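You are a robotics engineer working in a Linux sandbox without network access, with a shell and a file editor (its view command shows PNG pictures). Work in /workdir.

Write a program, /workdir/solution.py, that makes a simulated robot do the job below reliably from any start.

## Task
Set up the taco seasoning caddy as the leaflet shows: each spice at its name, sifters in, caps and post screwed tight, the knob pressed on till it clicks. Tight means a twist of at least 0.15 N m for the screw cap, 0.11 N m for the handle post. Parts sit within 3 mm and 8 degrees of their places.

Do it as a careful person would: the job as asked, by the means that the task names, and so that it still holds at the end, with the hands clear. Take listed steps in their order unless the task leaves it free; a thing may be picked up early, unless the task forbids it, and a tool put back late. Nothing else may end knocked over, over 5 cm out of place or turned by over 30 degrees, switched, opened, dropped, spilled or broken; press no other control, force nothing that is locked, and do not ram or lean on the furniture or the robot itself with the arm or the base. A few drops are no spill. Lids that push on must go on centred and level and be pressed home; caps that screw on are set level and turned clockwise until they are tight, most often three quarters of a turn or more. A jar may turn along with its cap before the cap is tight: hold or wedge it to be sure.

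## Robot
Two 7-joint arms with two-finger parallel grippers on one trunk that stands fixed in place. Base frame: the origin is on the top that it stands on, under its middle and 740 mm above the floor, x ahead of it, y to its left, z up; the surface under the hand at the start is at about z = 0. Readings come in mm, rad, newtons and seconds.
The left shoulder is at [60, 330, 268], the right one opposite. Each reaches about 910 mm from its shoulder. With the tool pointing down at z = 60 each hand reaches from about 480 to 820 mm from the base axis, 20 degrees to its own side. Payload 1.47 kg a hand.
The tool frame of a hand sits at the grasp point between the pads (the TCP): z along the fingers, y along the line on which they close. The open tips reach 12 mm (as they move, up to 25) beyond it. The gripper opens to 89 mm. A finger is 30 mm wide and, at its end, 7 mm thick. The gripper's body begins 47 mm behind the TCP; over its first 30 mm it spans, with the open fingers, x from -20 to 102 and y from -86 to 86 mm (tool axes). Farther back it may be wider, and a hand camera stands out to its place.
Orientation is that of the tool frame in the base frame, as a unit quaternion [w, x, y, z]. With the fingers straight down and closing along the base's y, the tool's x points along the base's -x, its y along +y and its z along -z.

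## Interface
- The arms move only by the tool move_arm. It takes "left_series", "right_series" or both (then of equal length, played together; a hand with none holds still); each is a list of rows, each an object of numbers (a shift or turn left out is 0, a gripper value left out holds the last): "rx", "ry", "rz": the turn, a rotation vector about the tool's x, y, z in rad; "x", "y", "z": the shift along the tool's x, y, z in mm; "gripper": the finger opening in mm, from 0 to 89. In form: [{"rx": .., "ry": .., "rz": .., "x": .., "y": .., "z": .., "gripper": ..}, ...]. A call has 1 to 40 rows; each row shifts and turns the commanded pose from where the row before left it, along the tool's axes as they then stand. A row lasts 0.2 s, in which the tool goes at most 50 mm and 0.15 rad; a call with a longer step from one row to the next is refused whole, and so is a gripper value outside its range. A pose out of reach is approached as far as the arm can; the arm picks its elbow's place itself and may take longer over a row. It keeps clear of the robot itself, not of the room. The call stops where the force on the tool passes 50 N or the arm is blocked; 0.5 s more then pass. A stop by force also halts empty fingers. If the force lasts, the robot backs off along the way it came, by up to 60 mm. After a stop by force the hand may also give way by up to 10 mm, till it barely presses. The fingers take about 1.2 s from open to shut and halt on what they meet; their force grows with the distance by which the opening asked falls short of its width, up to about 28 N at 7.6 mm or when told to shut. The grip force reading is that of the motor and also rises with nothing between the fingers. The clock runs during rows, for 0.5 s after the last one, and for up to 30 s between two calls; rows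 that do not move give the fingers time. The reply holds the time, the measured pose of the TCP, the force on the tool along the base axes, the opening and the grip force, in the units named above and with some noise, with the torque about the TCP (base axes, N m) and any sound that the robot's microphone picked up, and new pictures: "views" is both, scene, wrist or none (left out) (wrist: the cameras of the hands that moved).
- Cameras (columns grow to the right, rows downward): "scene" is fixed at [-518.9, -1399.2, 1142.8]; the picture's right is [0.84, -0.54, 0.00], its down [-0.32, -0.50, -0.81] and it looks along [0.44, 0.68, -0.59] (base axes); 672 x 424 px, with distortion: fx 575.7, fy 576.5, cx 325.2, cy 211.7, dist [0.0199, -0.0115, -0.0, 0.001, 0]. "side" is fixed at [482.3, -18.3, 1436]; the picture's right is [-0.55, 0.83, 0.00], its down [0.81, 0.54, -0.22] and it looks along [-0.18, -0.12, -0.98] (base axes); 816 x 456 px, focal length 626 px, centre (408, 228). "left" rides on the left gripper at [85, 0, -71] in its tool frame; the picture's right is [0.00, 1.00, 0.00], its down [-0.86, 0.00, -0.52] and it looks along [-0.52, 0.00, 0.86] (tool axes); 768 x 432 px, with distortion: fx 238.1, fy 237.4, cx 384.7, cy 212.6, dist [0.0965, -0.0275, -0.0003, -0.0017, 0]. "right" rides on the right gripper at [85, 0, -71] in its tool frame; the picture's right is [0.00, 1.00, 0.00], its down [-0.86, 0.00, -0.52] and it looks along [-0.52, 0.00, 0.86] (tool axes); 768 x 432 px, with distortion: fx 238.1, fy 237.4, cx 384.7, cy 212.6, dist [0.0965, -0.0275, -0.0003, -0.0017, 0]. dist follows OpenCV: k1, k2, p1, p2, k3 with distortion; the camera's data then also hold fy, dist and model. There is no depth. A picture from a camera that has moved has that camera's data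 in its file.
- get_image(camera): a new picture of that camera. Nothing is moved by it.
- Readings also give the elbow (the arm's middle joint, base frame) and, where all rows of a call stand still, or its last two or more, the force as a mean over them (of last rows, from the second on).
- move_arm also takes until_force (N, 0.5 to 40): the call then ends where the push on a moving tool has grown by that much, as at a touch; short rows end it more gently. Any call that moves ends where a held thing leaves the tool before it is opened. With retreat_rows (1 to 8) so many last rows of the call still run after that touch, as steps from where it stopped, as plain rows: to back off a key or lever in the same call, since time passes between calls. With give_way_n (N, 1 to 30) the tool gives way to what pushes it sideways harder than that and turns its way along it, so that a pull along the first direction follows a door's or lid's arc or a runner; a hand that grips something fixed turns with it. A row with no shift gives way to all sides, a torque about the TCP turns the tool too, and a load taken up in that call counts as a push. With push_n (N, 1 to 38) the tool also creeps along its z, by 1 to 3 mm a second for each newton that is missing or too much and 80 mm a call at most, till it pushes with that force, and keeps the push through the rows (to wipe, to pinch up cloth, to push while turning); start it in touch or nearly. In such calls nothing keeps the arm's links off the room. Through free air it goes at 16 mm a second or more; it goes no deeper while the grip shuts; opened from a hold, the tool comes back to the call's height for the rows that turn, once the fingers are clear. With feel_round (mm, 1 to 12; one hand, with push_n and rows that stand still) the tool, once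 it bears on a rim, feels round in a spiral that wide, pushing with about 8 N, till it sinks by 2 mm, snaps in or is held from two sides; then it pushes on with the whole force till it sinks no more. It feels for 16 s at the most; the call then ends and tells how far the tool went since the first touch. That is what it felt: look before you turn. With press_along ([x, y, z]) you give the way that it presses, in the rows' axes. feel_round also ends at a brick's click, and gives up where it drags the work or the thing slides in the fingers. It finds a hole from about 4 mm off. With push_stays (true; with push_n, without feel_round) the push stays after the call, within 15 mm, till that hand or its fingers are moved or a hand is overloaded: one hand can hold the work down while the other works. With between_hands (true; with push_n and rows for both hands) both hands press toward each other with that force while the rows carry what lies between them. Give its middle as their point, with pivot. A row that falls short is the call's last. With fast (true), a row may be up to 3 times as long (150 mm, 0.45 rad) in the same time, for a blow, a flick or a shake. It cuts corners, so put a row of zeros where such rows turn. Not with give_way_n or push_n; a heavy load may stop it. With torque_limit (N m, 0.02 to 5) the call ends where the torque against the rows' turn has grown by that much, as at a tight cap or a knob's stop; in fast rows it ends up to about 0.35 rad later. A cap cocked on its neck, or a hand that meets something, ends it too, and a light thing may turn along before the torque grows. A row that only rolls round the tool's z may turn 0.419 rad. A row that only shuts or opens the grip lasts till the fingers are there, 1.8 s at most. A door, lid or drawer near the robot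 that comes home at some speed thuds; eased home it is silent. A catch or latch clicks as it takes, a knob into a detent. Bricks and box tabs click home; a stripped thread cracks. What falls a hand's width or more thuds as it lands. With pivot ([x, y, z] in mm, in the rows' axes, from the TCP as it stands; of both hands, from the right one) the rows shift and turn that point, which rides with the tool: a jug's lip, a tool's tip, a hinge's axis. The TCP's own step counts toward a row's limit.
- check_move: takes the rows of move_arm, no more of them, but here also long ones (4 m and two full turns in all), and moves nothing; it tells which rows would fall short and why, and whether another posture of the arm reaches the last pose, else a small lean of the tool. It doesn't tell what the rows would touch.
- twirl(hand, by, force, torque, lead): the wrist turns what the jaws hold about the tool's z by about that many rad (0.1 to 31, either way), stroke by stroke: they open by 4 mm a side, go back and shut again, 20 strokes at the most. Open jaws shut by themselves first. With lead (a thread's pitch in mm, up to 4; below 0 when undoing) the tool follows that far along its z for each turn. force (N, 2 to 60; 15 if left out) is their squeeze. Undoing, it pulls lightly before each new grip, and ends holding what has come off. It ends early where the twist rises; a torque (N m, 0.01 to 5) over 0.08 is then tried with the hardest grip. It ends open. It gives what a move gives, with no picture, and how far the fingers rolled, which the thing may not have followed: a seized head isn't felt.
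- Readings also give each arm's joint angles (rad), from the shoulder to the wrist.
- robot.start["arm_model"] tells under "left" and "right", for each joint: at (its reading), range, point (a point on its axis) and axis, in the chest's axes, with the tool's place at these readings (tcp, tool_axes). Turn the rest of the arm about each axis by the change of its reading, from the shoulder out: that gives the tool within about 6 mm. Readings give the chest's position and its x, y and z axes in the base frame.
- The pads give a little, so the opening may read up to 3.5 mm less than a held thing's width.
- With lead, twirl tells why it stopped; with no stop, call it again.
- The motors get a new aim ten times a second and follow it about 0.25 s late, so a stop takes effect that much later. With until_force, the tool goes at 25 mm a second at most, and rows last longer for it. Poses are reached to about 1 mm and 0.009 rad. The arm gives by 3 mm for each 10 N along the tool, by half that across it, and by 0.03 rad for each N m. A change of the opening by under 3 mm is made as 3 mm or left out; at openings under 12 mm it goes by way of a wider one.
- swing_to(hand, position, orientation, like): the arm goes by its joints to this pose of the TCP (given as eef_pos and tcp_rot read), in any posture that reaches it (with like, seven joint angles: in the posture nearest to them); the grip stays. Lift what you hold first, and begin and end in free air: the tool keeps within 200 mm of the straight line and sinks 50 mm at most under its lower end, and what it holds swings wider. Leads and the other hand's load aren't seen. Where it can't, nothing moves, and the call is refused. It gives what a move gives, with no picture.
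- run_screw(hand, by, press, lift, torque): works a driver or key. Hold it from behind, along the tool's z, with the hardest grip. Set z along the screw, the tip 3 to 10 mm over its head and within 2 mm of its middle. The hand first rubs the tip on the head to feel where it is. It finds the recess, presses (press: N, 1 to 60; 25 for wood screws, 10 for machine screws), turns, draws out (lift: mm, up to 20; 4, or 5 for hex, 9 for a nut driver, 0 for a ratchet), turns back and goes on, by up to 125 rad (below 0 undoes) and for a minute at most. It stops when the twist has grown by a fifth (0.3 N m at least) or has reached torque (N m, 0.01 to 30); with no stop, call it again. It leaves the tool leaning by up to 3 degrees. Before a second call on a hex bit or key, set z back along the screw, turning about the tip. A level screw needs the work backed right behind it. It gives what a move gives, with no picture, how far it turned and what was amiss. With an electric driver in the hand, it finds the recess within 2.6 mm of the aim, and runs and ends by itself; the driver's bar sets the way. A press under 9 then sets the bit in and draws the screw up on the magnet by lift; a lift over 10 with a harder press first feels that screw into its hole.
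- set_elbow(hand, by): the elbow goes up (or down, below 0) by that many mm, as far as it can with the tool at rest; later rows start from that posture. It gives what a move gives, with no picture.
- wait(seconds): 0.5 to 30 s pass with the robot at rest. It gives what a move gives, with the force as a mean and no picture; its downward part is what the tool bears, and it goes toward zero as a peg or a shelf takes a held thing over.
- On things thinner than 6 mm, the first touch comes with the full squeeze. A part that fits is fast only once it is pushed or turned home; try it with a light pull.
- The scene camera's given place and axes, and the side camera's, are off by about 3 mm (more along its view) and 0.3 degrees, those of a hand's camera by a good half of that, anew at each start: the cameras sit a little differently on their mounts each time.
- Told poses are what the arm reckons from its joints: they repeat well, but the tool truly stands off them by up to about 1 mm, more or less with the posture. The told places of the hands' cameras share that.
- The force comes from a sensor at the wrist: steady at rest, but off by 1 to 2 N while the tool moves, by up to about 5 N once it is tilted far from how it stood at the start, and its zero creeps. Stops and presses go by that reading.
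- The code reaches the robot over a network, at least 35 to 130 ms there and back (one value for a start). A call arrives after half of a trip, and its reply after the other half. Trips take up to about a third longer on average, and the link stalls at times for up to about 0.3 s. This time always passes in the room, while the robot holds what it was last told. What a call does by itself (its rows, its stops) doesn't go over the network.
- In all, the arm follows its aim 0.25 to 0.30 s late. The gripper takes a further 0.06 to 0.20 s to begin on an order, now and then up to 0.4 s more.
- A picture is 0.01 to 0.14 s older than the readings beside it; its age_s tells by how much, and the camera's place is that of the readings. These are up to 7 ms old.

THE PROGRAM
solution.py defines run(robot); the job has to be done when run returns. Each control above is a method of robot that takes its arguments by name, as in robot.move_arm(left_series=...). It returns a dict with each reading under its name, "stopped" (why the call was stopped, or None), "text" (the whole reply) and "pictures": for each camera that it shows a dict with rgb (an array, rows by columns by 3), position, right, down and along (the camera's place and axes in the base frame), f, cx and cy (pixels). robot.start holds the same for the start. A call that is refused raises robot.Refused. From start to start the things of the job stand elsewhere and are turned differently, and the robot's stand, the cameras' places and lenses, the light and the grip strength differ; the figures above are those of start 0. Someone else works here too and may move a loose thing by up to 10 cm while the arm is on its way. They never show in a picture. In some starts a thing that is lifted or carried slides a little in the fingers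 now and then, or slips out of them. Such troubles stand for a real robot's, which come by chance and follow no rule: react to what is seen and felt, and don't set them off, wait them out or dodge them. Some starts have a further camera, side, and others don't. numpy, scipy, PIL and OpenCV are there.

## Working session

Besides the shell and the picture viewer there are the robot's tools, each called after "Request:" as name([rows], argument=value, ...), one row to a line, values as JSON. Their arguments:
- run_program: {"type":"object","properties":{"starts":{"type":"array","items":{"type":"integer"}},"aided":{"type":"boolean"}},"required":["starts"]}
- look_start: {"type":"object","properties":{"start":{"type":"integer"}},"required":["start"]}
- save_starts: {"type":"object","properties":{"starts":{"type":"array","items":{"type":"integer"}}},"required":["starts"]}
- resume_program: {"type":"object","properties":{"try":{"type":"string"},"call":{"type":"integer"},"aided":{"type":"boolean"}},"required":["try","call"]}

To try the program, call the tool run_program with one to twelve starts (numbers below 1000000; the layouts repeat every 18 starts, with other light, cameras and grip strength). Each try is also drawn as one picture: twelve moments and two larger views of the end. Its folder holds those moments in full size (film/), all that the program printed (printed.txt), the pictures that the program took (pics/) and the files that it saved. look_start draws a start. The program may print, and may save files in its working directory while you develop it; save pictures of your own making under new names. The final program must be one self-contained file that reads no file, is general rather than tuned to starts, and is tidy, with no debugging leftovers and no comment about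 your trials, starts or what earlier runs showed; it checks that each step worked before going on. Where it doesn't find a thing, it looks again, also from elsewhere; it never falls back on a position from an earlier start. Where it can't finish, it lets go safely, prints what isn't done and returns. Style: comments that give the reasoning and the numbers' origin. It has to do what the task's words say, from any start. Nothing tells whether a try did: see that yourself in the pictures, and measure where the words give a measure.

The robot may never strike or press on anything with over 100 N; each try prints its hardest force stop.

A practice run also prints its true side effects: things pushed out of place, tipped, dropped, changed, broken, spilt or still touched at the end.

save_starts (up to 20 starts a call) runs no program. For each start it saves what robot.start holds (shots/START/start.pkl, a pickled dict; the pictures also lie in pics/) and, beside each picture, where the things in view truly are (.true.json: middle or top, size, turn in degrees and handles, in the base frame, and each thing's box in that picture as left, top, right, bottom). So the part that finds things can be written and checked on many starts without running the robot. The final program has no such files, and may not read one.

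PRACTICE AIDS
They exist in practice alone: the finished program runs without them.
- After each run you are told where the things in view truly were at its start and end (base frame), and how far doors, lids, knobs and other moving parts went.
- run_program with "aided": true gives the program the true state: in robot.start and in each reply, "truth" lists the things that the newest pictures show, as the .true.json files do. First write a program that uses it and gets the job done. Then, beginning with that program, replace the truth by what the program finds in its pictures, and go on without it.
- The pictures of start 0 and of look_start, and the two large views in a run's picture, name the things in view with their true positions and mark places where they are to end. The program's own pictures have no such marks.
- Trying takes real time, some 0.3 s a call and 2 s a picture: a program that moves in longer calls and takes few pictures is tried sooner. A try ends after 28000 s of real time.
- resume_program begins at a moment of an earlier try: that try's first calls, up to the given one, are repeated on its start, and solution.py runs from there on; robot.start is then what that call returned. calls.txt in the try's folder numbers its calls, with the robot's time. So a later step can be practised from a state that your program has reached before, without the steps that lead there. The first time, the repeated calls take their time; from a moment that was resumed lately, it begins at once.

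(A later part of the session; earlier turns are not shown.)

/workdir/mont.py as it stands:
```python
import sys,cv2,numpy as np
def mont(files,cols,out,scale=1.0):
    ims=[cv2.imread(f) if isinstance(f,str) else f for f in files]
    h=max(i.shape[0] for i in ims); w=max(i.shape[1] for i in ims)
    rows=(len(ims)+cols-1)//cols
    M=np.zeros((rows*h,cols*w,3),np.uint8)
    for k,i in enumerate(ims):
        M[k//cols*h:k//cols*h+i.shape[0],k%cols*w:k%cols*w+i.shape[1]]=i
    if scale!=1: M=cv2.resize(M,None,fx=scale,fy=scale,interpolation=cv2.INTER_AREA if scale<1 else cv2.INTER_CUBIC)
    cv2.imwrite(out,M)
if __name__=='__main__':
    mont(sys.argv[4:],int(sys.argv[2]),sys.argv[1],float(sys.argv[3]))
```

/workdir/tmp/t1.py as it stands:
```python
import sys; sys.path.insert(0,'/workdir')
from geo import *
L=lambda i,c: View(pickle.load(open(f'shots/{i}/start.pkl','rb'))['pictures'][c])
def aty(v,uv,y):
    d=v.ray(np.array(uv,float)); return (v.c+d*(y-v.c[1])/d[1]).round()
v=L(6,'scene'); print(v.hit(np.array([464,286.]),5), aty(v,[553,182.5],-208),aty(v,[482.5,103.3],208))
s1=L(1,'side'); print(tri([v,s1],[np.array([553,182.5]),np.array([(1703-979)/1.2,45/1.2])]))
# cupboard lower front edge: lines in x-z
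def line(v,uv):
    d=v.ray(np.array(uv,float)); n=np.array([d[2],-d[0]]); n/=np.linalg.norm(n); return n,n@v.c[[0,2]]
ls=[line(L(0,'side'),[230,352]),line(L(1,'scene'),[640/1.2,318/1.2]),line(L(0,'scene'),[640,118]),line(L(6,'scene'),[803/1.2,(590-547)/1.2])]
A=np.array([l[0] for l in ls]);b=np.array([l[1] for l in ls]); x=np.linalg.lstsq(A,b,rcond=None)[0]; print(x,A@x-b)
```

```bash
cd /workdir; cat src/60_plan.py; cat t6.py; cat tl.py
```

```text
# ---------------------------------------------------------------- planning grasps and ways

APPROACH = 55           # the last stretch to a grasp runs straight along the fingers


def holds(kind):
    """All ways to hold a part, as (cost, lean against its axis, tool pose in the part's frame).
    The fingers always close across the axis, through a point at the kind's pinch height. That point
    may also lie near a corner of the pads, which lets a leaning hand pinch things close to the table."""
    spots = [(0, kind.depth, 0), (1.5, kind.depth / 2, 0)]
    spots += [(cost, depth, way * shift) for way in (-1, 1) for cost, depth, shift in
              ((2, kind.depth, 8), (3, kind.depth / 2, 9), (5, 1.5, 12.5))]
    ways = []
    for spin, lean in grid(np.arange(0, 360, 90 if kind.square else 15), np.arange(-180, 180, 5)) * DEG:
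        R = pointing((0, 0, 0), spin, lean)[:3, :3]
        for cost, depth, shift in spots:
            ways.append((cost, lean, pose(kind.pinch * UP - R @ (shift, 0, finger_reach(kind.width) - depth), R)))
    return [np.array(column) for column in zip(*ways)]


def held_balls(part, grasp):
    """The held part's rims and middle, in the tool frame; grasp is the part's pose in that frame."""
    kind = part.kind
    rings = np.vstack([at_height(kind.outline, z) for z in np.linspace(0, kind.height, 2 + int(kind.height / 35))])
    return np.c_[apply(grasp, rings), np.zeros(len(rings))]


def lean_of(grasp):
    """The tool's lean against the axis of the part that it holds."""
    return np.arctan2(grasp[0, 2], -grasp[2, 2])


class Planner:
    def __init__(self, room):
        self.room = room
        self.holds = {kind: holds(kind) for kind in KINDS}

    def fits(self, part, T, play, beside=()):
        """The room that the hand has for coming in to T round the part and shutting, or None.
        It may come close to the ground and to the parts beside; the rest counts as room."""
        width, room = part.kind.width, self.room
        way = [backed(T, d) for d in (0, 12, 30, APPROACH)] + [shifted(T, 25 * UP)]
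        close = room.ground() + [s for other in beside for s in solids_of(other)]
        if clearance(hand_balls(width), T, close)[0] < 0.8:
            return None
        least = clearance(hand_balls(width + play), way, room.things([part, *beside])).min()
        if least < 1.5 or clearance(hand_balls(width + play), way, close).min() < 0.8:
            return None
        return least

    def settings(self, arm, part, grasp, seats, beside):
        """The tool poses, best first, that put the held part into one of the seats."""
        rated = []
        for seat in seats:
            T = seat @ np.linalg.inv(grasp)
            least = self.fits(part, T, 8, beside)
            joints = None if least is None else arm.solve(T)
            if joints is not None and arm.solve(backed(T, APPROACH), joints) is not None:
                change = norm(turn_vector(T[:3, :3] @ arm.tool[:3, :3].T))
                rated.append((max(0, 10 - least) + 0.5 * change + 3 * max(0, abs(joints[6]) - 1.6), T))
        return [T for _, T in sorted(rated, key=lambda r: r[0])]

    def grasp(self, arm, part, seats, beside, near=None, steps=3):
        """The best grasp as (tool pose, play of the open fingers, put-down), or None. The put-down is
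        None if the part can go straight to a seat; else it is where to put it for a new grasp."""
        kind = part.kind
        T_part = part.T
        if not kind.square:
            # A round part has no front: take the one that makes its y level.
            T_part = T_part @ pose(R=about_z(bearing(T_part[2, :2]) if tilt(T_part) > 0.1 else -bearing(T_part[:, 0])))
        costs, leans, local = self.holds[kind]
        tools = T_part @ local
        slant = np.arccos(np.clip(-tools[:, 2, 2], -1, 1))
        direct = np.abs(leans) <= kind.lean + 0.01
        # A hand can lean about 60 degrees before its wrist comes down on the table.
        costs = costs + 8 * np.abs(leans) + 2 * slant + 100 * ~direct
        costs[(slant > 66 * DEG) | (~direct & ((steps == 1) | (np.abs(tools[:, 2, 1]) > 0.2)))] = np.inf
        if near is not None:
            costs += 3 * np.arccos(np.clip((np.einsum('nij,ij->n', tools[:, :3, :3], near[:3, :3]) - 1) / 2, -1, 1))
        # The cheap test for the ground comes first, for all at once.
        open_ = np.flatnonzero(np.isfinite(costs))
        costs[open_[clearance(hand_balls(kind.width), tools[open_], [s for s in self.room.ground()]) < 0.8]] = np.inf
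        under = [p for p in beside if norm(p.centre[:2] - part.centre[:2]) < 30]
        best, best_cost, reach, dead_ends = None, np.inf, {}, set()
        for i in np.argsort(costs):
            if costs[i] >= best_cost:
                break
            T, key = tools[i], tools[i, :3, :3].tobytes()
            if key not in reach:
                reach[key] = arm.solve(T)
            if reach[key] is None or leans[i] in dead_ends or clearance(body_balls(kind.width), T, solids_of(part))[0] < -3:
                continue
            rooms = [(self.fits(part, T, play, under), play) for play in (14, 8)]
            rated = [(0.7 * max(0, 10 - least) + 0.5 * (14 - play), play) for least, play in rooms if least is not None]
            if not rated:
                continue
            cost = costs[i] + min(rated)[0] + 3 * max(0, abs(reach[key][6]) - 1.6)
            if cost >= best_cost or arm.solve(backed(T, APPROACH), reach[key]) is None:
                continue
            grasp, rest = np.linalg.inv(local[i]), None
            if direct[i]:
                if not self.settings(arm, part, grasp, seats[::len(seats) // 4], beside):
                    continue
            else:
                rest = self.put_down(arm, part, grasp, seats, beside, steps - 1)
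                if rest is None:
                    dead_ends.add(leans[i])
                    continue
            best, best_cost = (T, min(rated)[1], rest), cost
        return best

    def free_spots(self, arm, part):
        """Level places on or just beside the mats with room all round, the roomiest first."""
        middles = [-mat.inverse[:2, :2].T @ mat.inverse[:2, 3] for mat in self.room.mats]
        places = np.vstack([self.room.places(middle, 200, 100, 25) for middle in middles])
        ring = circle(part.kind.radius + max(12, part.kind.height / 2))
        level = np.array([np.ptp(self.room.height(p[:2] + ring)) == 0 and p[2] < FLOOR for p in places])
        space = np.min([s.distance(places + 10 * UP) for s in self.room.things([part])], 0)
        # All leans are within reach at about 380 mm from the arm's foot.
        merit = np.minimum(space, 110) - 0.3 * np.abs(norm(places[:, :2] - arm.base) - 380)
        merit[~level | (space < norm(ring[0]) + 5)] = -np.inf
        spots = []
        while len(spots) < 4 and np.isfinite(merit).any():
            spots.append(places[merit.argmax()])
            merit[norm(places - spots[-1]) < 60] = -np.inf
        return spots

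    def put_down(self, arm, part, grasp, seats, beside, steps):
        """A pose on the table, as upright as the hand can manage, from which the job can go on."""
        kind, lean = part.kind, lean_of(grasp)
        # Tall parts can only stand or lie, and the post not even stand. Flat ones settle by themselves.
        tilts = {SHAKER: (0, 90), POST: (90,)}.get(kind, (0, 30, 70, 80, 90, 100))
        spots = self.free_spots(arm, part)
        for tip in np.sign(lean or 1) * DEG * np.array(tilts):
            if not -50 * DEG < lean - tip < 66 * DEG:
                continue
            for spot, yaw in itertools.product(spots, np.arange(0, 360, 30) * DEG):
                R = pointing((0, 0, 0), yaw, lean - tip)[:3, :3] @ grasp[:3, :3]
                rest = pose(spot - R @ kind.middle * (1, 1, 0) - UP * (kind.hull @ R[2]).min(), R)
                if not self.settings(arm, part, grasp, [rest], ()):
                    continue
                if abs(tip) < 45 * DEG or self.grasp_from(rest, arm, part, seats, beside, steps):
                    return rest
        return None

    def grasp_from(self, T, arm, part, seats, beside, steps):
        """Looks a step ahead: could the part be taken further if it lay at T?"""
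        now, part.T = part.T, T
        plan = self.grasp(arm, part, seats, beside, steps=steps)
        part.T = now
        return plan is not None

    def route(self, arm, goal, balls, solids):
        """Waypoints from the arm's pose to the goal that keep 10 mm clear of everything, or None.
        The way is as low as it can be, and goes round the caddy rather than over it, so that a part
        that slips does not fall far, nor in among the shakers."""
        start = arm.tool
        a, b = start[:2, 3], goal[:2, 3]
        M = goal[:3, :3] @ start[:3, :3].T
        short = np.arctan2(M[1, 0] - M[0, 1], M[0, 0] + M[1, 1])
        vias = [(a + b) / 2]
        if norm(b - a) > 120:
            vias += [v for v in np.vstack([circle(165, 10, self.room.caddy[:2, 3]), circle(90, 6, vias[0])])
                     if norm(v - a) + norm(v - b) < 1.6 * norm(b - a)]
        first = arm.solve(start, arm.joints * (1, 1, 0, 1, 1, 1, 1), roll=3.0)
        last = arm.solve(goal, roll=3.0)
        if first is None or last is None:
            return None
        # Of the two ways round, the one that the last joint's range allows.
        way = np.sign(arm.axes[0, 2])
        needed = way * (last[0] - first[0]) - way * (last[6] - first[6])
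        yaw = short + 2 * np.pi * round((needed - short) / (2 * np.pi))
        rest = turn_vector(start[:3, :3].T @ about_z(-yaw) @ goal[:3, :3])
        ways = []
        for via in vias:
            legs = np.cumsum([0, norm(via - a) + 1e-3, norm(b - via) + 1e-3])
            t = np.linspace(0, 1, int(max(legs[2] / 20, (abs(yaw) + norm(rest)) / 0.13)) + 2)
            poses = np.tile(np.eye(4), (len(t), 1, 1))
            poses[:, :3, :3] = about_z(t * yaw) @ start[:3, :3] @ turn(np.outer(t, rest))
            for k in (0, 1):
                poses[:, k, 3] = np.interp(t * legs[2], legs, (a[k], via[k], b[k]))
            poses[:, 2, 3] = min(start[2, 3], goal[2, 3])
            blocked = np.ones(len(t), bool)
            while blocked.any() and poses[:, 2, 3].max() < 280:
                blocked[blocked] = clearance(balls, poses[blocked], solids) < 10
                poses[blocked, 2, 3] += 8
            if blocked.any():
                continue
            # One hump with gentle flanks, widened by a step because the arm cuts corners.
            z = np.r_[start[2, 3], poses[:, 2, 3], goal[2, 3]]
            z = np.maximum(np.maximum(z[:-2], z[2:]), z[1:-1])
            z = (z - 30 * np.abs(np.subtract.outer(np.arange(len(z)), np.arange(len(z))))).max(1)
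            poses[:, 2, 3] = z = np.minimum(np.maximum.accumulate(z), np.maximum.accumulate(z[::-1])[::-1])
            over = norm(poses[:, :2, 3] - self.room.caddy[:2, 3]) < 60
            ways.append((legs[2] * np.mean(30 + z - z.min() + 200 * over), poses))
        for _, poses in sorted(ways, key=lambda w: w[0]):
            joints = first
            for T in poses[1::2]:
                joints = None if joints is None else arm.solve(T, joints, roll=max(2.5, abs(first[6]) + 0.1))
            if joints is not None:
                return [*poses, goal]
        return None

from tl import *
runs=RUNS+sorted(glob.glob('runs/010_start*'))
for run in runs:
 cams={h:cam_of(run,h) if '013' in run else Camera() for h in('left','right')}
 AA={h:[load(f'{run}/{h}_A{k}.pkl',cams[h],h) for k in range(5)] for h in cams}; al=AA['left']+AA['right']
 t0=time.time()
 C,q=find_standing(CADDY,grid(np.arange(180,560,9),np.arange(-400,400,9),np.arange(0,72,9)*DEG),al)
 L,ql=find_standing(LEAFLET,grid(np.arange(400,680,8),np.arange(-400,400,8),np.arange(-20,21,4)*DEG),al)
 line=f'{run[-3:]} {time.time()-t0:.1f}s q{q:.2f} L{(L[:2,3]-C[:2,3]).round()} {bearing(L[:,0])/DEG:.0f} q{ql:.2f} '
 if '013' in run:
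  for h in cams:
   o,m=read_pockets(C,[load(f'{run}/{h}_K{k}.pkl',cams[h],h) for k in range(4)]); line+=f"{[round(bearing((C@POCKETS[k])[:,0])/DEG/36)%10 for k in o.values()]==[5,9,7,1,3]} {m:.2f} "
 for h,sg,ks in(('left',1,('jar','post')),('right',-1,('sifter','cap','knob'))):
  A=AA[h]; learn_wood(cams[h],A)
  for s in A: s.hide([apply(L,LEAFLET_HULL)])
  tr={tuple(t['centre']):t for s in A for t in s.truth}.values()
  pl=grid(np.arange(90,640,5.),sg*np.arange(-150,720,5.),[3.]); l=apply(np.linalg.inv(L),pl)
  pl=pl[(norm(pl-C[:3,3])>125)&((l[:,0]<-5)|(np.abs(l[:,1])>215))]
  for k in ks:
    t0=time.time(); F=find(KD[k],pl,A); dt=time.time()-t0
    sel=name_shakers(F,A) if k=='jar' else F[:KD[k].count]
    TT=[t for t in tr if kind_of(t)==k]
    for p in sel: TT=[t for t in TT if not(norm(p.centre-t['centre'])<8 and abs(tilt(p.T)/DEG-t['tilt'])<20 and (k!='jar' or p.name.lower() in t['name']))]
    line+=f"|{k[:3]} {len(sel)}{'MISS'+str([(t['name'],t['centre']) for t in TT]) if TT else ''} {min([p.rating for p in sel]+[99]):.1f}>{max([p.rating for p in F if p not in sel]+[0]):.1f} {dt:.0f}s"
 print(line,flush=True)
# offline test helpers
import pickle, glob, time, sys
from sol import *
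from mont import mont
RUNS=sorted(glob.glob('/workdir/runs/013_start*'))
def tool_of(st,h):
    q=st[h+'_tcp_rot']; return pose(st[h+'_eef_pos'],Rotation.from_quat([*q[1:],q[0]]).as_matrix())
def load(f,cam=None,h=None):
    p=pickle.load(open(f,'rb')); st=p['state']
    if h is None: h=min(('left','right'),key=lambda h:norm(np.array(st[h+'_eef_pos'])-p['position']))
    s=Shot(p,cam or Camera(),tool_of(st,h),st[h+'_gripper_width']); s.truth=p.get('truth'); s.state=st; s.name=f
    return s
def draw(shot,items,scale=3,box=None,mask=False):
    im=cv2.resize(shot.rgb[:,:,::-1],None,fx=scale,fy=scale,interpolation=cv2.INTER_CUBIC)
    im=np.uint8(255*(im/255.)**0.7)
    if mask:
        m=cv2.resize(np.uint8(shot.depth<5000),None,fx=scale,fy=scale,interpolation=cv2.INTER_NEAREST)
        im[cv2.morphologyEx(m,cv2.MORPH_GRADIENT,np.ones((2,2)))>0]=(255,0,255)
    for model,T in items:
        uv,n,w,c=shot.project(model,(shot.view@T)[None]); r=shot.response(uv,n,c)[0]
        for p,ww,rr in zip(uv[0],w[0],r):
            if ww>0: cv2.circle(im,tuple((((p+.5)*scale-.5)*16).astype(int)),20,(0,255,0) if rr>0.3 else (255,0,0) if rr>0 else (0,0,255),-1,cv2.LINE_AA,4)
    if box is not None:
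        c,r=box; u,v=(shot.pixels(c)*scale).astype(int); r=int(r*scale*238/apply(shot.view,c)[2])
        im=cv2.getRectSubPix(im,(2*r,2*r),(float(u),float(v)))
    return im
np.set_printoptions(suppress=True,linewidth=200)
KIND={'shaker':'jar','insert':'sifter','cap':'cap','post':'post'}
def kind_of(t): return KIND[t['name'].split()[-1]]
def tpose(t):
    return pose(np.array(t['centre'],float)-[0,0,t['size'][2]/2],about_z(t['yaw']*DEG))
def cam_of(run,h):
    c=Camera(); c.mount=pickle.load(open('/workdir/tmp/cal.pkl','rb'))[run[-3:],h][0]; return c
KD=dict(jar=SHAKER,sifter=SIFTER,cap=CAP,post=POST,knob=KNOB)
```

```bash
cd /workdir; cat base.py; cat lg.sh; ls runs; cat summ.txt | head -40
```

```text
import time, pickle, os, sys
import numpy as np
from scipy.spatial.transform import Rotation as Rot

def quat2R(q): return Rot.from_quat([q[1],q[2],q[3],q[0]]).as_matrix()
def R2quat(R):
    q=Rot.from_matrix(R).as_quat(); return [float(q[3]),float(q[0]),float(q[1]),float(q[2])]
def down(yaw_deg, pitch_deg=0, roll_deg=0):
    a=np.radians(yaw_deg)
    x=np.array([np.cos(a),np.sin(a),0]); z=np.array([0,0,-1.]); y=np.cross(z,x)
    return np.column_stack([x,y,z])@Rot.from_euler('y',pitch_deg,degrees=True).as_matrix()@Rot.from_euler('x',roll_deg,degrees=True).as_matrix()
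CAM=np.array([85,0,-71.]); CAMALONG=np.array([-0.515,0,0.857])
def look(target,dist,yaw,elev):
    # camera at yaw side of target, looking at it from elevation elev
    R=down(yaw,elev-59)
    a=R@CAMALONG
    c=np.array(target,float)-a*dist
    return c-R@CAM,R
class Bot:
    def __init__(s,robot):
        s.r=robot; s.last=robot.start; s.n=0
        s.cmd={h:s.pose(h) for h in('left','right')}
    def pose(s,h): return np.array(s.last[h+'_eef_pos'],float), quat2R(s.last[h+'_tcp_rot'])
    def sync(s,h): s.cmd[h]=s.pose(h)
    def rows(s,h,p,R,step=45,rstep=0.14,grip=None,frm=None):
        p0,R0=frm if frm is not None else s.cmd[h]
        p=np.array(p,float)
        rv=Rot.from_matrix(R0.T@R).as_rotvec()
        n=max(1,int(np.ceil(max(np.linalg.norm(p-p0)/step,np.linalg.norm(rv)/rstep))))
        out=[];Rc=R0
        for i in range(n):
            d=Rc.T@((p-p0)/n)
            row=dict(x=d[0],y=d[1],z=d[2],rx=rv[0]/n,ry=rv[1]/n,rz=rv[2]/n)
            row={k:float(v) for k,v in row.items()}
            if grip is not None: row['gripper']=grip
            out.append(row); Rc=Rc@Rot.from_rotvec(rv/n).as_matrix()
        return out
    def log(s,h,what,t):
        L=s.last
        p,R=s.pose(h)
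        extra=[l for l in L['text'].split('\n') if not l.startswith(('t:','left_','right_','chest','left joints','right joints'))]
        e=p-s.cmd[h][0]; er=np.degrees(Rot.from_matrix(R@s.cmd[h][1].T).as_rotvec())
        print(f"[{time.time()-t:.1f}s] t={L['t']} {h} {what} pos={L[h+'_eef_pos']} yaw={np.degrees(np.arctan2(R[1,0],R[0,0])):.1f} e={np.round(e,1)} {np.round(er,1)} F={L[h+'_wrist_force']} T={L[h+'_torque']} w={L[h+'_gripper_width']} gf={L[h+'_gripper_force']} {extra or ''}",flush=True)
    def move(s,h,rows,**kw):
        t=time.time()
        s.last=s.r.move_arm(**{h+'_series':rows},**kw)
        p,R=s.cmd[h]; p0=p
        for r in rows:
            p=p+R@np.array([r.get(k,0) for k in 'xyz']); R=R@Rot.from_rotvec([r.get(k,0) for k in('rx','ry','rz')]).as_matrix()
        s.cmd[h]=(p,R)
        s.log(h,f'n={len(rows)} {kw or ""}',t)
        if s.last['stopped'] or 'push_n' in kw:
            m=s.pose(h)[0]; d=p-p0
            if np.linalg.norm(d)>1 and 'push_n' not in kw:
                d/=np.linalg.norm(d); s.cmd[h]=(p0+d*((m-p0)@d),R)
            else: s.sync(h)
        return s.last
    def go(s,h,p,R=None,step=45,grip=None,**kw):
        if R is None: R=s.cmd[h][1]
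        rows=s.rows(h,p,R,step=step,grip=grip)
        while len(rows)>40: s.move(h,rows[:40],**kw); rows=rows[40:]
        return s.move(h,rows,**kw)
    def rel(s,h,d,**kw): return s.go(h,s.cmd[h][0]+np.array(d,float),**kw)
    def trim(s,h,p,R,n=1):
        for _ in range(n):
            m,Rm=s.pose(h); c,Rc=s.cmd[h]
            s.go(h,c+np.array(p)-m,R@Rm.T@Rc)
            m,Rm=s.pose(h); print('   trim err',np.round(m-p,2),np.degrees(Rot.from_matrix(Rm@R.T).as_rotvec()).round(2))
    def lift(s,h,dz,**kw):
        s.move(h,[dict(z=-dz/3,**kw)]*3); s.sync(h)
    def grip(s,h,w): return s.move(h,[{'gripper':w}])
    def call(s,name,h,**kw):
        t=time.time()
        s.last=getattr(s.r,name)(hand=h,**kw); s.log(h,f'{name} {kw}',t); s.sync(h); return s.last
    def wait(s,h,sec=0.5):
        t=time.time(); s.last=s.r.wait(seconds=sec); s.log(h,'wait',t); return s.last
    def swing(s,h,p,R,like=None):
        t=time.time()
        kw={} if like is None else {'like':[float(v) for v in like]}
        try:
            s.last=s.r.swing_to(hand=h,position=[float(v) for v in p],orientation=R2quat(R),**kw)
            s.cmd[h]=(np.array(p,float),R)
            s.log(h,f"swing q={s.last[h+'_joint angles']}",t)
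            return True
        except s.r.Refused as e:
            print('swing refused',h,p,e); return False
    def pic(s,cam,name):
        t=time.time()
        r=s.r.get_image(camera=cam)
        p=dict(r['pictures'][cam]); p['state']={k:v for k,v in s.last.items() if k not in('pictures','text','arm_model')}
        p['truth']=r.get('truth')
        pickle.dump(p,open(name+'.pkl','wb'))
        return r
grep -v "^\[{" $1/printed.txt | sed 's/^\[[0-9.]*s\] //; s/stopped in row/STOP/; s/the force on the tool changed by as much as was asked; the commanded pose now lies on the row.s line, as far along as the tool got/touch/' | cut -c1-${3:-260} | sed -n "${2:-p}"
002_start6
003_start6
004_start6
005_start6
006_start6
007_start6
008_start6
009_start6
010_start0
010_start1
010_start3
010_start7
011_start24
011_start42
011_start6
011_start60
012_start24
012_start6
012_start60
013_start102
013_start103
013_start104
013_start105
013_start106
013_start107
013_start116
013_start117
013_start118
013_start119
013_start120
013_start132
=== start 0 ['scene', 'right', 'left', 'side'] L [389.3, -42.7, 282.8] R [360.5, -487.4, 352.9]
   chilli shaker [532.0, 62.0, 21.0] [42.0, 42.0, 82.0] 170.0 90 [0.0, 42.0] 
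   cumin shaker [270.0, 140.0, 48.0] [42.0, 42.0, 82.0] -93.0 0 [7.0, 89.0] 
   garlic shaker [164.0, 117.0, 41.0] [42.0, 42.0, 82.0] 19.0 0 [0.0, 82.0] 
   handle post [440.0, 140.0, 76.0] [22.0, 22.0, 137.0] -90.0 0 [7.0, 144.0] 
   oregano shaker [478.0, -7.0, 48.0] [42.0, 42.0, 82.0] -153.0 0 [7.0, 89.0] 
   paprika shaker [161.0, 12.0, 41.0] [42.0, 42.0, 82.0] -120.0 0 [0.0, 82.0] 
   screw cap [355.0, -590.0, 16.0] [43.0, 43.0, 23.0] 57.0 14 [-2.0, 35.0] 
   screw cap [383.0, -390.0, 19.0] [43.0, 43.0, 23.0] -90.0 0 [7.0, 30.0] 
   screw cap [420.0, -470.0, 19.0] [43.0, 43.0, 23.0] 120.0 0 [7.0, 30.0] 
   screw cap [448.0, -390.0, 19.0] [43.0, 43.0, 23.0] -90.0 0 [7.0, 30.0] 
   screw cap [492.0, -460.0, 17.0] [43.0, 43.0, 23.0] -176.0 16 [0.0, 34.0] 
   sifter insert [173.0, -367.0, 7.0] [34.0, 34.0, 13.0] 26.0 0 [0.0, 13.0] 
   sifter insert [175.0, -441.0, 7.0] [34.0, 34.0, 13.0] 113.0 0 [0.0, 13.0] 
   sifter insert [283.0, -555.0, 14.0] [34.0, 34.0, 13.0] 20.0 0 [7.0, 20.0] 
   sifter insert [310.0, -351.0, 14.0] [34.0, 34.0, 13.0] 84.0 0 [7.0, 20.0] 
   sifter insert [317.0, -465.0, 14.0] [34.0, 34.0, 13.0] -90.0 0 [7.0, 20.0] 
=== start 1 ['scene', 'right', 'left', 'side'] L [354.6, 166.3, 333.7] R [665.1, -330.2, 216.1]
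   chilli shaker [385.0, 330.0, 48.0] [42.0, 42.0, 82.0] -1.0 0 [7.0, 89.0] 
   cumin shaker [170.0, 336.0, 41.0] [42.0, 42.0, 82.0] 104.0 0 [0.0, 82.0] 
   garlic shaker [193.0, 184.0, 44.0] [42.0, 42.0, 82.0] 26.0 9 [-1.0, 89.0] 
   handle post [440.0, 340.0, 76.0] [22.0, 22.0, 137.0] -90.0 0 [7.0, 144.0] 
   oregano shaker [454.0, 268.0, 48.0] [42.0, 42.0, 82.0] -153.0 0 [7.0, 89.0] 
   paprika shaker [307.0, 157.0, 48.0] [42.0, 42.0, 82.0] -170.0 0 [7.0, 89.0] 
   screw cap [383.0, -340.0, 19.0] [43.0, 43.0, 23.0] -90.0 0 [7.0, 30.0] 
   screw cap [383.0, -265.0, 19.0] [43.0, 43.0, 23.0] -90.0 0 [7.0, 30.0] 
   screw cap [383.0, -190.0, 19.0] [43.0, 43.0, 23.0] -90.0 0 [7.0, 30.0] 
   screw cap [448.0, -265.0, 19.0] [43.0, 43.0, 23.0] -90.0 0 [7.0, 30.0] 
   screw cap [481.0, -179.0, 19.0] [43.0, 43.0, 23.0] 9.0 0 [7.0, 30.0] 
   sifter insert [173.0, -168.0, 7.0] [34.0, 34.0, 13.0] -23.0 0 [0.0, 13.0] 
   sifter insert [228.0, -186.0, 14.0] [34.0, 34.0, 13.0] -177.0 0 [7.0, 20.0] 
   sifter insert [287.0, -325.0, 14.0] [34.0, 34.0, 13.0] -115.0 0 [7.0, 20.0] 
   sifter insert [294.0, -258.0, 14.0] [34.0, 34.0, 13.0] 33.0 0 [7.0, 20.0] 
   sifter insert [317.0, -190.0, 14.0] [34.0, 34.0, 13.0] -90.0 0 [7.0, 20.0] 
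=== start 2 ['scene', 'right', 'left', 'side'] L [433.7, 161.4, 294.8] R [411.6, -211.6, 276.9]
   chilli shaker [459.0, 175.0, 48.0] [42.0, 42.0, 82.0] -152.0 0 [7.0, 89.0] 
   cumin shaker [320.0, 340.0, 48.0] [42.0, 42.0, 82.0] -145.0 0 [7.0, 89.0] 
   garlic shaker [169.0, 162.0, 41.0] [42.0, 42.0, 82.0] -114.0 0 [0.0, 82.0] 
   handle post [440.0, 340.0, 76.0] [22.0, 22.0, 137.0] -90.0 0 [7.0, 144.0] 
   oregano shaker [471.0, 249.0, 48.0] [42.0, 42.0, 82.0] 104.0 0 [7.0, 89.0] 
```

```bash
cd /workdir; cat exp.py; cat t1.py; cat t7.py; cat mont.py pk.py
```

```text
def run(robot):
    sys.stdout=open('log.txt','w')
    start=int(os.getcwd().split('start')[-1])
    b=Bot(robot); K={h:Kin(robot.start,h) for h in('left','right')}
    for h,sg in(('left',1),('right',-1)):
        b.go(h,[340,sg*450,280])
    T={}
    def to(h,p,R):
        p=np.array(p,float); q=K[h].ik(p,R); return b.swing(h,p,R,like=q)
    def shot(h,name):
        return b.pic(h,f'{h}_{name}')['truth']
    def rel(h,tt,name,tag):
        p,R=b.pose(h); c=[t for t in tt if t['name']==name]
        if not c: return print('REL',tag,name,'unseen')
        t=min(c,key=lambda t:np.linalg.norm(np.array(t['centre'])-p))
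        print('REL',tag,name,(R.T@(np.array(t['centre'])-p)).round(1),'tilt',t['tilt'],'w',b.last[h+'_gripper_width'],'t',b.last['t'])
    for h,sg in(('left',1),('right',-1)):
        things={}
        for k,y in enumerate((590,440,290,140,-10)):
            p,R=look([340,sg*y,0],310,-90*sg,90)
            to(h,p,R) if k==0 else b.go(h,p,R)
            for t in shot(h,f'A{k}'): things[tuple(t['centre'])]=t
        post=[t for t in robot.start['truth']+list(things.values()) if 'post' in t['name']][0]['centre']
        C=np.array([344 if post[0]>420 else 294,round((post[1]-340)/100)*100 if abs((post[1]-340)%100-50)>20 else post[1]-340.])
        az=np.degrees(np.arctan2(*(C-K[h].base)[::-1]))
        for k,d in enumerate((-135,-45,45,135)):
            a=np.radians(az+d); p=[*(C+25*np.array([np.cos(a),np.sin(a)])),175]
            to(h,p,down(az+d)); shot(h,f'K{k}')
        things=list(things.values())
        P=np.array([t['centre'][:2] for t in things])
        def ok(t):
            c=np.array(t['centre'][:2]); return t['tilt']<3 and np.linalg.norm(c-K[h].base)>215 and c[0]<C[0]+135
        cand=[t for t in things if ok(t)]
        if h=='left': cand=[t for t in cand if 'shaker' in t['name'] and np.hypot(*(np.array(t['centre'][:2])-post[:2]))>110]*2
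        else: cand=[t for t in cand if 'cap' in t['name']][:3]+[t for t in cand if 'sifter' in t['name']][:2]
        for n,t in enumerate(cand[:5]):
            c=np.array(t['centre'],float); az=np.degrees(np.arctan2(*(c[:2]-K[h].base)[::-1]))
            yaws=[t['yaw']+90*k for k in range(-6,7)] if h=='left' else list(range(-360,360,15))
            def clear(y):
                d=down(y)[:2,1]; o=P[np.linalg.norm(P-c[:2],axis=1)>5]
                return min(np.linalg.norm(o-(c[:2]+s*33*d),axis=1).min() for s in(1,-1))
            yaw=max([y for y in yaws if abs(y-az)<125],key=lambda y:min(clear(y),55)+0.01*abs(y-az)); R=down(yaw)
            if clear(yaw)<42: continue
            zg=t['foot_top_z'][0]+{'s':62,'c':31,'i':32.5}['s' if h=='left' else t['name'][6] if 'cap' in t['name'] else 'i']
            g=np.array([*c[:2],zg]); w=t['size'][0]+14
            b.go(h,[*b.pose(h)[0][:2],200]); to(h,[*(c[:2]-50*R[:2,0]+60*R[:2,1]),190],R); shot(h,f'G{n}_0')
            b.go(h,g+[0,0,70],grip=w); tt=shot(h,f'G{n}_1')
            if not any(u['name']==t['name'] and np.linalg.norm(np.array(u['centre'])-c)<4 for u in tt):
                print('MOVED',t['name'],t['centre'],[u['centre'] for u in tt if u['name']==t['name']]); continue
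            b.go(h,g); rel(h,shot(h,f'G{n}_2'),t['name'],'open'); b.grip(h,0); rel(h,shot(h,f'G{n}_3'),t['name'],'shut')
            if b.last[h+'_gripper_width']<10: b.grip(h,w); b.go(h,g+[0,0,100]); print('MISSED'); continue
            hi=230 if h=='left' else 160; dest=np.array([*(C+[0,sg*66]),hi])
            for k,p in enumerate(([*c[:2],hi],dest,[*c[:2],hi],g+[0,0,8])):
                b.go(h,p,step=30)
                if b.last['stopped']:
                    print('DROP',t['name'],k,b.last['stopped'],b.last[h+'_eef_pos'],b.last['t']); b.wait(h,1); print('  ->',[(u['centre'],u['tilt']) for u in shot(h,f'D{n}') if u['name']==t['name']]); break
                rel(h,shot(h,f'G{n}_{4+k}'),t['name'],f'leg{k}')
            else: b.go(h,g-[0,0,4],step=3,until_force=3)
            b.grip(h,w); b.go(h,[*b.pose(h)[0][:2],200])
        b.go(h,[*b.pose(h)[0][:2],220]); b.grip(h,89); to(h,[300,sg*560,280],down(sg*30))
from tl import *
np.set_printoptions(suppress=True)
out={}
for run in RUNS:
  for h in('left','right'):
    cam=Camera(); A=[load(f'{run}/{h}_A{k}.pkl',cam,h) for k in range(5)]; K=[load(f'{run}/{h}_K{k}.pkl',cam,h) for k in range(4)]
    t=time.time()
    g=grid(np.arange(220,500,9),np.arange(-330,330,9),np.arange(0,72,9)*DEG)
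    P=np.tile(np.eye(4),(len(g),1,1)); P[:,:2,3]=g[:,:2]; P[:,:3,:3]=about_z(g[:,2])
    s=np.prod(support(CADDY[::4],P,A[2:],2),0)
    o=np.argsort(-s)[:6]
    c=[fit(CADDY,P[i],A,(8,8,0,0,0,.1),(6,4,3,2))[0] for i in o]; s2=np.prod(support(CADDY,np.array(c),A),0)
    T=c[s2.argmax()]; t1=time.time()-t
    T,M=fit(CADDY,T,K,(3,3,0,0,0,.03,1.7,1.7,3,.004,.004,.004),(5,4,3,2,1.5,1,1,1)); cam.mount=M
    far=norm(g[:,:2]-T[:2,3])>20
    print(run[-3:],h,s[o[0]].round(1),s[far].max().round(1),s2.max().round(1),T[:3,3].round(2),(bearing(T[:,0])/DEG%72).round(2),M[:3,3].round(1),(turn_vector(M[:3,:3])/DEG).round(2),support(CADDY,T[None],K)[0].round(2),round(t1,1))
    out[run[-3:],h]=(M,T)
pickle.dump(out,open('tmp/cal.pkl','wb'))
from tl import *
ims=[]
for run in (RUNS[1],RUNS[8]):
 for h,sg in(('left',1),('right',-1)):
  cam=cam_of(run,h); C=pickle.load(open('tmp/cal.pkl','rb'))[run[-3:],h][1]; A=[load(f'{run}/{h}_A{k}.pkl',cam,h) for k in range(5)]
  best=[]
  for hx,hy in grid(np.arange(120,160,10),np.arange(105,140,10)):
    m=marking(oblong(hx,hy,15,2),7,0,spacing=15)
    T,q=find_standing(m,grid(np.arange(-40,41,8)+C[0,3],sg*np.arange(200,330,8)+C[1,3],np.arange(-12,13,4)*DEG),A); best.append((q,hx,hy,T))
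  q,hx,hy,T=max(best,key=lambda b:b[0])
  for it in range(3):
    c=[]
    for a,b,r in grid(hx+np.arange(-4,4.1,1),hy+np.arange(-4,4.1,1),[12]):
        m=marking(oblong(a,b,r,2),7,0,spacing=15); F=fit(m,T,A,(4,4,0,0,0,.03),(4,2,1))[0]; c.append((support(m,F[None],A)[0][0],a,b,F))
    q,hx,hy,T=max(c,key=lambda b:b[0])
  print(run[-3:],h,q.round(2),hx,hy,(T[:3,3]-C[:3,3]).round(),round(bearing(T[:,0])/DEG,1))
import sys,cv2,numpy as np
def mont(files,cols,out,scale=1.0):
    ims=[cv2.imread(f) if isinstance(f,str) else f for f in files]
    h=max(i.shape[0] for i in ims); w=max(i.shape[1] for i in ims)
    rows=(len(ims)+cols-1)//cols
    M=np.zeros((rows*h,cols*w,3),np.uint8)
    for k,i in enumerate(ims):
        M[k//cols*h:k//cols*h+i.shape[0],k%cols*w:k%cols*w+i.shape[1]]=i
    if scale!=1: M=cv2.resize(M,None,fx=scale,fy=scale,interpolation=cv2.INTER_AREA if scale<1 else cv2.INTER_CUBIC)
    cv2.imwrite(out,M)
if __name__=='__main__':
    mont(sys.argv[4:],int(sys.argv[2]),sys.argv[1],float(sys.argv[3]))
import sys,pickle,cv2,numpy as np
from mont import mont
# usage: pk.py out cols scale file[:x0,y0,x1,y1] ...
ims=[]
for a in sys.argv[4:]:
    f,*c=a.split(':')
    im=cv2.imread(f) if f.endswith('png') else pickle.load(open(f,'rb'))['rgb'][:,:,::-1]
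    if c:
        x0,y0,x1,y1=map(int,c[0].split(',')); im=im[y0:y1,x0:x1]
    ims.append(im)
mont(ims,int(sys.argv[2]),sys.argv[1],float(sys.argv[3]))
```

View /workdir/start0/pics/000_side.png

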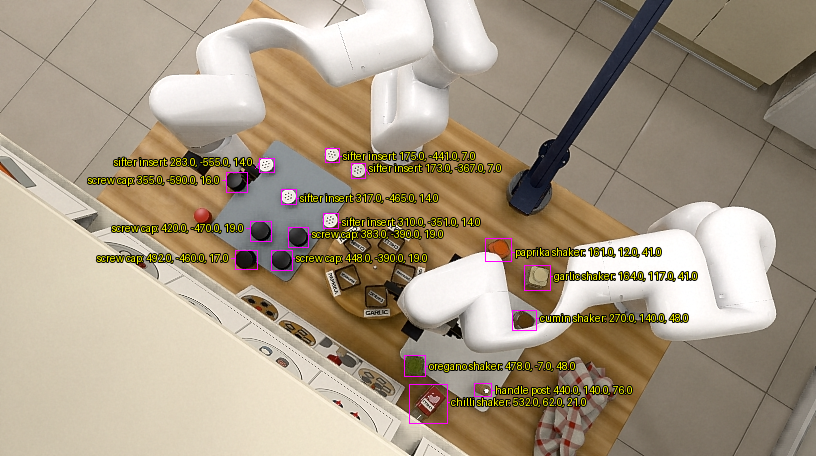

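```bash
cd /workdir; df -h . | tail -1; for r in runs/00[6-9]_start6 runs/012_start6; do echo == $r; cat $r/printed.txt $r/log.txt 2>/dev/null | grep -E "twirl|push_n" | sed 's/^\[[0-9.]*s\] //; s/ yaw=[^F]*F=/ F=/' | cut -c1-330 | head -14; done; ls runs/013_start102 | head -5; ls runs/013_start102/pics | head -4
```

```text
/dev/vda        252G  3.5G   78G   5% /
== runs/006_start6
t=48.9 right n=6 {'push_n': 20} pos=[399.6, -36.8, 136.1] F=[-4.0, -2.9, 20.6] T=[-0.12, 0.12, 0.01] w=14.8 gf=1.2 
t=51.3 right n=6 {'push_n': 30} pos=[400.7, -36.5, 135.4] F=[-6.5, -5.5, 28.2] T=[-0.22, 0.26, 0.02] w=12.0 gf=6.1 
t=53.1 right n=6 {'push_n': 37} pos=[400.8, -36.5, 135.0] F=[-8.8, -8.3, 36.4] T=[-0.4, 0.37, 0.02] w=12.5 gf=8.1 
t=94.9 right twirl {'by': 12, 'force': 20, 'torque': 0.25, 'lead': 3} pos=[393.9, -40.4, 102.3] F=[-0.3, 0.4, -0.2] T=[-0.06, -0.05, 0.0] w=0.0 gf=22.8 ['fingers rolled: 4.887', 'strokes: 2', 'stopped: the grip shut on nothing']
t=97.1 right twirl {'by': 12, 'force': 20, 'torque': 0.25, 'lead': 3} pos=[393.9, -40.4, 102.3] F=[-0.3, 0.3, 0.3] T=[-0.06, -0.05, 0.0] w=0.0 gf=22.9 ['fingers rolled: 0.0', 'strokes: 0', 'stopped: the jaws are shut, and hold nothing']
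t=132.3 left n=3 {'push_n': 8, 'feel_round': 4} pos=[344.4, -1.1, 160.6] F=[-0.5, -1.5, 8.0] T=[-0.08, 0.12, 0.0] w=21.6 gf=28.1 ['the left tool went since the first touch: [-0.2, 0.7, -1.4]']
t=150.1 left twirl {'by': 20, 'force': 20, 'torque': 0.18, 'lead': 1.25} pos=[344.4, -1.0, 157.7] F=[0.0, 0.0, 0.3] T=[0.01, 0.02, 0.0] w=0.0 gf=22.6 ['fingers rolled: 0.524', 'strokes: 1', 'stopped: the grip shut on nothing']
t=152.3 left twirl {'by': 20, 'force': 20, 'torque': 0.18, 'lead': 1.25} pos=[344.4, -1.0, 157.7] F=[0.0, 0.1, 0.2] T=[0.0, 0.01, 0.0] w=0.0 gf=22.3 ['fingers rolled: 0.0', 'strokes: 0', 'stopped: the jaws are shut, and hold nothing']
== runs/007_start6
t=77.0 right n=8 {'push_n': 37, 'give_way_n': 2} pos=[398.7, -38.0, 134.0] F=[-2.3, -3.9, 33.4] T=[-0.26, 0.16, 0.0] w=14.4 gf=1.8 
t=101.5 right n=2 {'push_n': 6, 'torque_limit': 0.25} pos=[396.4, -41.5, 127.7] F=[0.4, 0.7, 7.3] T=[-0.1, -0.03, 0.01] w=42.4 gf=26.6 
t=102.5 right n=2 {'push_n': 6, 'torque_limit': 0.25} pos=[396.7, -40.3, 127.3] F=[-0.3, 1.8, 5.6] T=[0.08, 0.06, 0.02] w=42.4 gf=26.4 
t=103.5 right n=2 {'push_n': 6, 'torque_limit': 0.25} pos=[396.4, -40.2, 127.0] F=[0.4, 4.6, 4.4] T=[0.34, 0.04, 0.03] w=42.4 gf=26.0 
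t=104.5 right n=2 {'push_n': 6, 'torque_limit': 0.25} pos=[396.4, -39.8, 126.6] F=[2.3, 6.4, 3.9] T=[0.4, -0.09, 0.04] w=42.4 gf=26.4 
t=105.6 right n=2 {'push_n': 6, 'torque_limit': 0.25} pos=[396.8, -39.7, 126.3] F=[2.9, 5.1, 5.9] T=[0.36, -0.12, 0.03] w=42.4 gf=25.8 
t=106.6 right n=2 {'push_n': 6, 'torque_limit': 0.25} pos=[397.1, -39.7, 126.2] F=[2.8, 5.6, 5.3] T=[0.31, -0.29, 0.03] w=42.4 gf=26.2 
t=107.7 right n=2 {'push_n': 6, 'torque_limit': 0.25} pos=[397.3, -39.6, 125.9] F=[3.1, 4.4, 5.9] T=[0.12, -0.31, 0.03] w=42.4 gf=26.1 
t=108.7 right n=2 {'push_n': 6, 'torque_limit': 0.25} pos=[397.5, -40.0, 125.8] F=[1.6, 3.0, 6.2] T=[0.1, -0.12, 0.01] w=42.4 gf=25.8 
t=109.7 right n=2 {'push_n': 6, 'torque_limit': 0.25} pos=[397.2, -40.4, 125.6] F=[1.6, 3.3, 4.1] T=[0.15, -0.02, 0.02] w=42.4 gf=25.6 
t=110.8 right n=2 {'push_n': 6, 'torque_limit': 0.25} pos=[397.0, -39.9, 125.4] F=[1.8, 4.2, 3.9] T=[0.24, -0.02, 0.02] w=42.4 gf=25.7 
t=111.8 right n=2 {'push_n': 6, 'torque_limit': 0.25} pos=[397.4, -39.6, 124.8] F=[1.9, 5.1, 5.8] T=[0.32, 0.01, 0.02] w=42.4 gf=25.7 
t=112.8 right n=2 {'push_n': 6, 'torque_limit': 0.25} pos=[397.5, -39.1, 124.5] F=[2.6, 6.1, 3.0] T=[0.49, -0.1, 0.02] w=42.4 gf=25.8 
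t=113.8 right n=2 {'push_n': 6, 'torque_limit': 0.25} pos=[397.8, -39.3, 124.4] F=[3.5, 4.8, 4.1] T=[0.52, -0.26, 0.03] w=42.4 gf=25.5 
== runs/008_start6
== runs/009_start6
t=166.9 left n=5 {'push_n': 6} pos=[344.3, -0.6, 135.4] F=[-1.7, 1.9, 4.4] T=[0.05, 0.08, 0.01] w=21.6 gf=28.0 
t=168.5 left n=5 {'push_n': 6, 'give_way_n': 1} pos=[344.1, -0.4, 135.4] F=[-0.3, 0.3, 4.8] T=[0.04, 0.09, 0.01] w=21.6 gf=28.5 
t=169.9 left n=4 {'push_n': 6, 'torque_limit': 0.15} pos=[343.7, -0.2, 135.3] F=[0.1, -0.4, 5.1] T=[0.12, 0.1, 0.03] w=21.6 gf=28.0 
t=171.4 left n=4 {'push_n': 6, 'torque_limit': 0.15} pos=[343.6, 0.2, 135.1] F=[-0.6, 0.9, 7.2] T=[0.11, 0.14, 0.02] w=21.6 gf=27.8 
t=172.8 left n=4 {'push_n': 6, 'torque_limit': 0.15} pos=[343.8, 0.4, 135.0] F=[-1.9, 2.8, 6.6] T=[0.08, 0.12, 0.02] w=21.6 gf=27.7 
t=174.2 left n=4 {'push_n': 6, 'torque_limit': 0.15} pos=[343.9, 0.7, 134.8] F=[0.3, 2.0, 5.7] T=[0.07, 0.1, 0.02] w=21.6 gf=27.9 
t=175.7 left n=4 {'push_n': 6, 'torque_limit': 0.15} pos=[344.4, 0.5, 134.6] F=[0.5, 1.7, 5.3] T=[0.13, 0.13, 0.03] w=21.6 gf=28.1 
t=177.1 left n=4 {'push_n': 6, 'torque_limit': 0.15} pos=[344.7, 0.2, 134.5] F=[0.3, 1.8, 5.5] T=[0.09, 0.13, 0.02] w=21.6 gf=27.9 
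t=243.1 left twirl {'by': 25, 'force': 20, 'torque': 0.18, 'lead': 1.25} pos=[344.1, -0.1, 131.0] F=[-0.3, 0.4, 0.2] T=[-0.04, -0.03, 0.0] w=32.3 gf=0.0 ['fingers rolled: 13.98', 'strokes: 7', 'stopped: the twist at the wrist rose to the torque asked for']
t=264.2 right n=5 {'push_n': 6, 'give_way_n': 2} pos=[376.3, -83.0, 157.5] F=[0.3, 0.5, -0.2] T=[-0.09, 0.02, 0.0] w=36.4 gf=24.3 
t=265.8 right n=5 {'push_n': 12, 'give_way_n': 2} pos=[375.5, -83.2, 131.5] F=[0.2, 0.1, -0.8] T=[-0.02, 0.03, 0.0] w=36.4 gf=24.5 
t=267.5 right n=5 {'push_n': 20, 'give_way_n': 2} pos=[373.2, -84.2, 116.2] F=[0.3, 0.3, -1.0] T=[-0.05, 0.03, -0.01] w=36.4 gf=23.9 
t=269.1 right n=5 {'push_n': 30, 'give_way_n': 2} pos=[374.4, -84.2, 96.0] F=[-7.3, -4.0, 19.4] T=[0.39, -0.23, 0.22] w=36.4 gf=24.1 
t=270.7 right n=5 {'push_n': 37, 'give_way_n': 2} pos=[373.6, -84.9, 94.8] F=[-3.2, -2.9, 33.1] T=[0.69, -0.26, 0.12] w=36.0 gf=23.2 
== runs/012_start6
t=84.5 left n=5 {'push_n': 6} pos=[458.7, 345.0, 165.6] F=[-0.6, -0.1, 6.4] T=[-0.08, 0.08, -0.01] w=35.6 gf=27.8 
t=86.2 left n=5 {'push_n': 12} pos=[459.6, 345.0, 165.4] F=[-1.0, 0.1, 10.6] T=[-0.07, 0.11, -0.01] w=35.6 gf=27.5 
t=87.8 left n=5 {'push_n': 20} pos=[462.0, 344.8, 165.0] F=[-1.1, 0.7, 19.7] T=[-0.09, 0.13, -0.01] w=35.6 gf=28.2 
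t=89.4 left n=5 {'push_n': 30} pos=[462.3, 344.8, 158.6] F=[-2.4, 0.9, 24.8] T=[-0.06, 0.3, -0.04] w=36.0 gf=27.9 ['heard: snap']
t=91.1 left n=5 {'push_n': 37} pos=[462.5, 344.9, 146.7] F=[-3.8, 1.5, 27.9] T=[-0.05, 0.4, -0.03] w=35.6 gf=27.8 
calls.txt
film
film.png
left_A0.pkl
left_A1.pkl
000_left.json
000_left.png
000_right.json
000_right.png
```

```bash
cd /workdir; for r in runs/007_start6; do cat $r/printed.txt $r/log.txt 2>/dev/null | grep -E "twirl|push_n" | sed 's/^\[[0-9.]*s\] //; s/ yaw=[^F]*F=/ F=/' | cut -c1-300 | tail -n +15 | cut -c1-260; done; cat runs/013_start102/pics/005_*.json | head -40; ls runs/013_start102/pics | sed -n 5,14p
```

```text
t=114.9 right n=2 {'push_n': 6, 'torque_limit': 0.25} pos=[398.6, -39.9, 123.9] F=[4.0, 3.4, 5.9] T=[0.36, -0.38, 0.02] w=42.4 gf=25.6 
t=142.2 right twirl {'by': 12, 'force': 20, 'torque': 0.25, 'lead': 3} pos=[399.5, -37.8, 122.8] F=[0.0, 0.3, -0.5] T=[-0.05, -0.01, -0.01] w=63.6 gf=0.1 ['fingers rolled: 2.513', 'strokes: 3', 'stopped: the twist at the wrist rose to the torque asked for']
{"position": [340.4, 590.0, 309.6], "right": [-1.0, 0.0028, -0.0013], "down": [0.0028, 1.0, 0.0034], "along": [0.0013, 0.0034, -1.0], "f": 238.1, "cx": 384.7, "cy": 212.6, "fy": 237.4, "dist": [0.0965, -0.0275, -0.0003, -0.0017, 0], "model": "radial", "age_s": 0.024}000_scene.json
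000_scene.png
000_side.json
000_side.png
005_left.json
005_left.png
007_left.json
007_left.png
009_left.json
009_left.png
```

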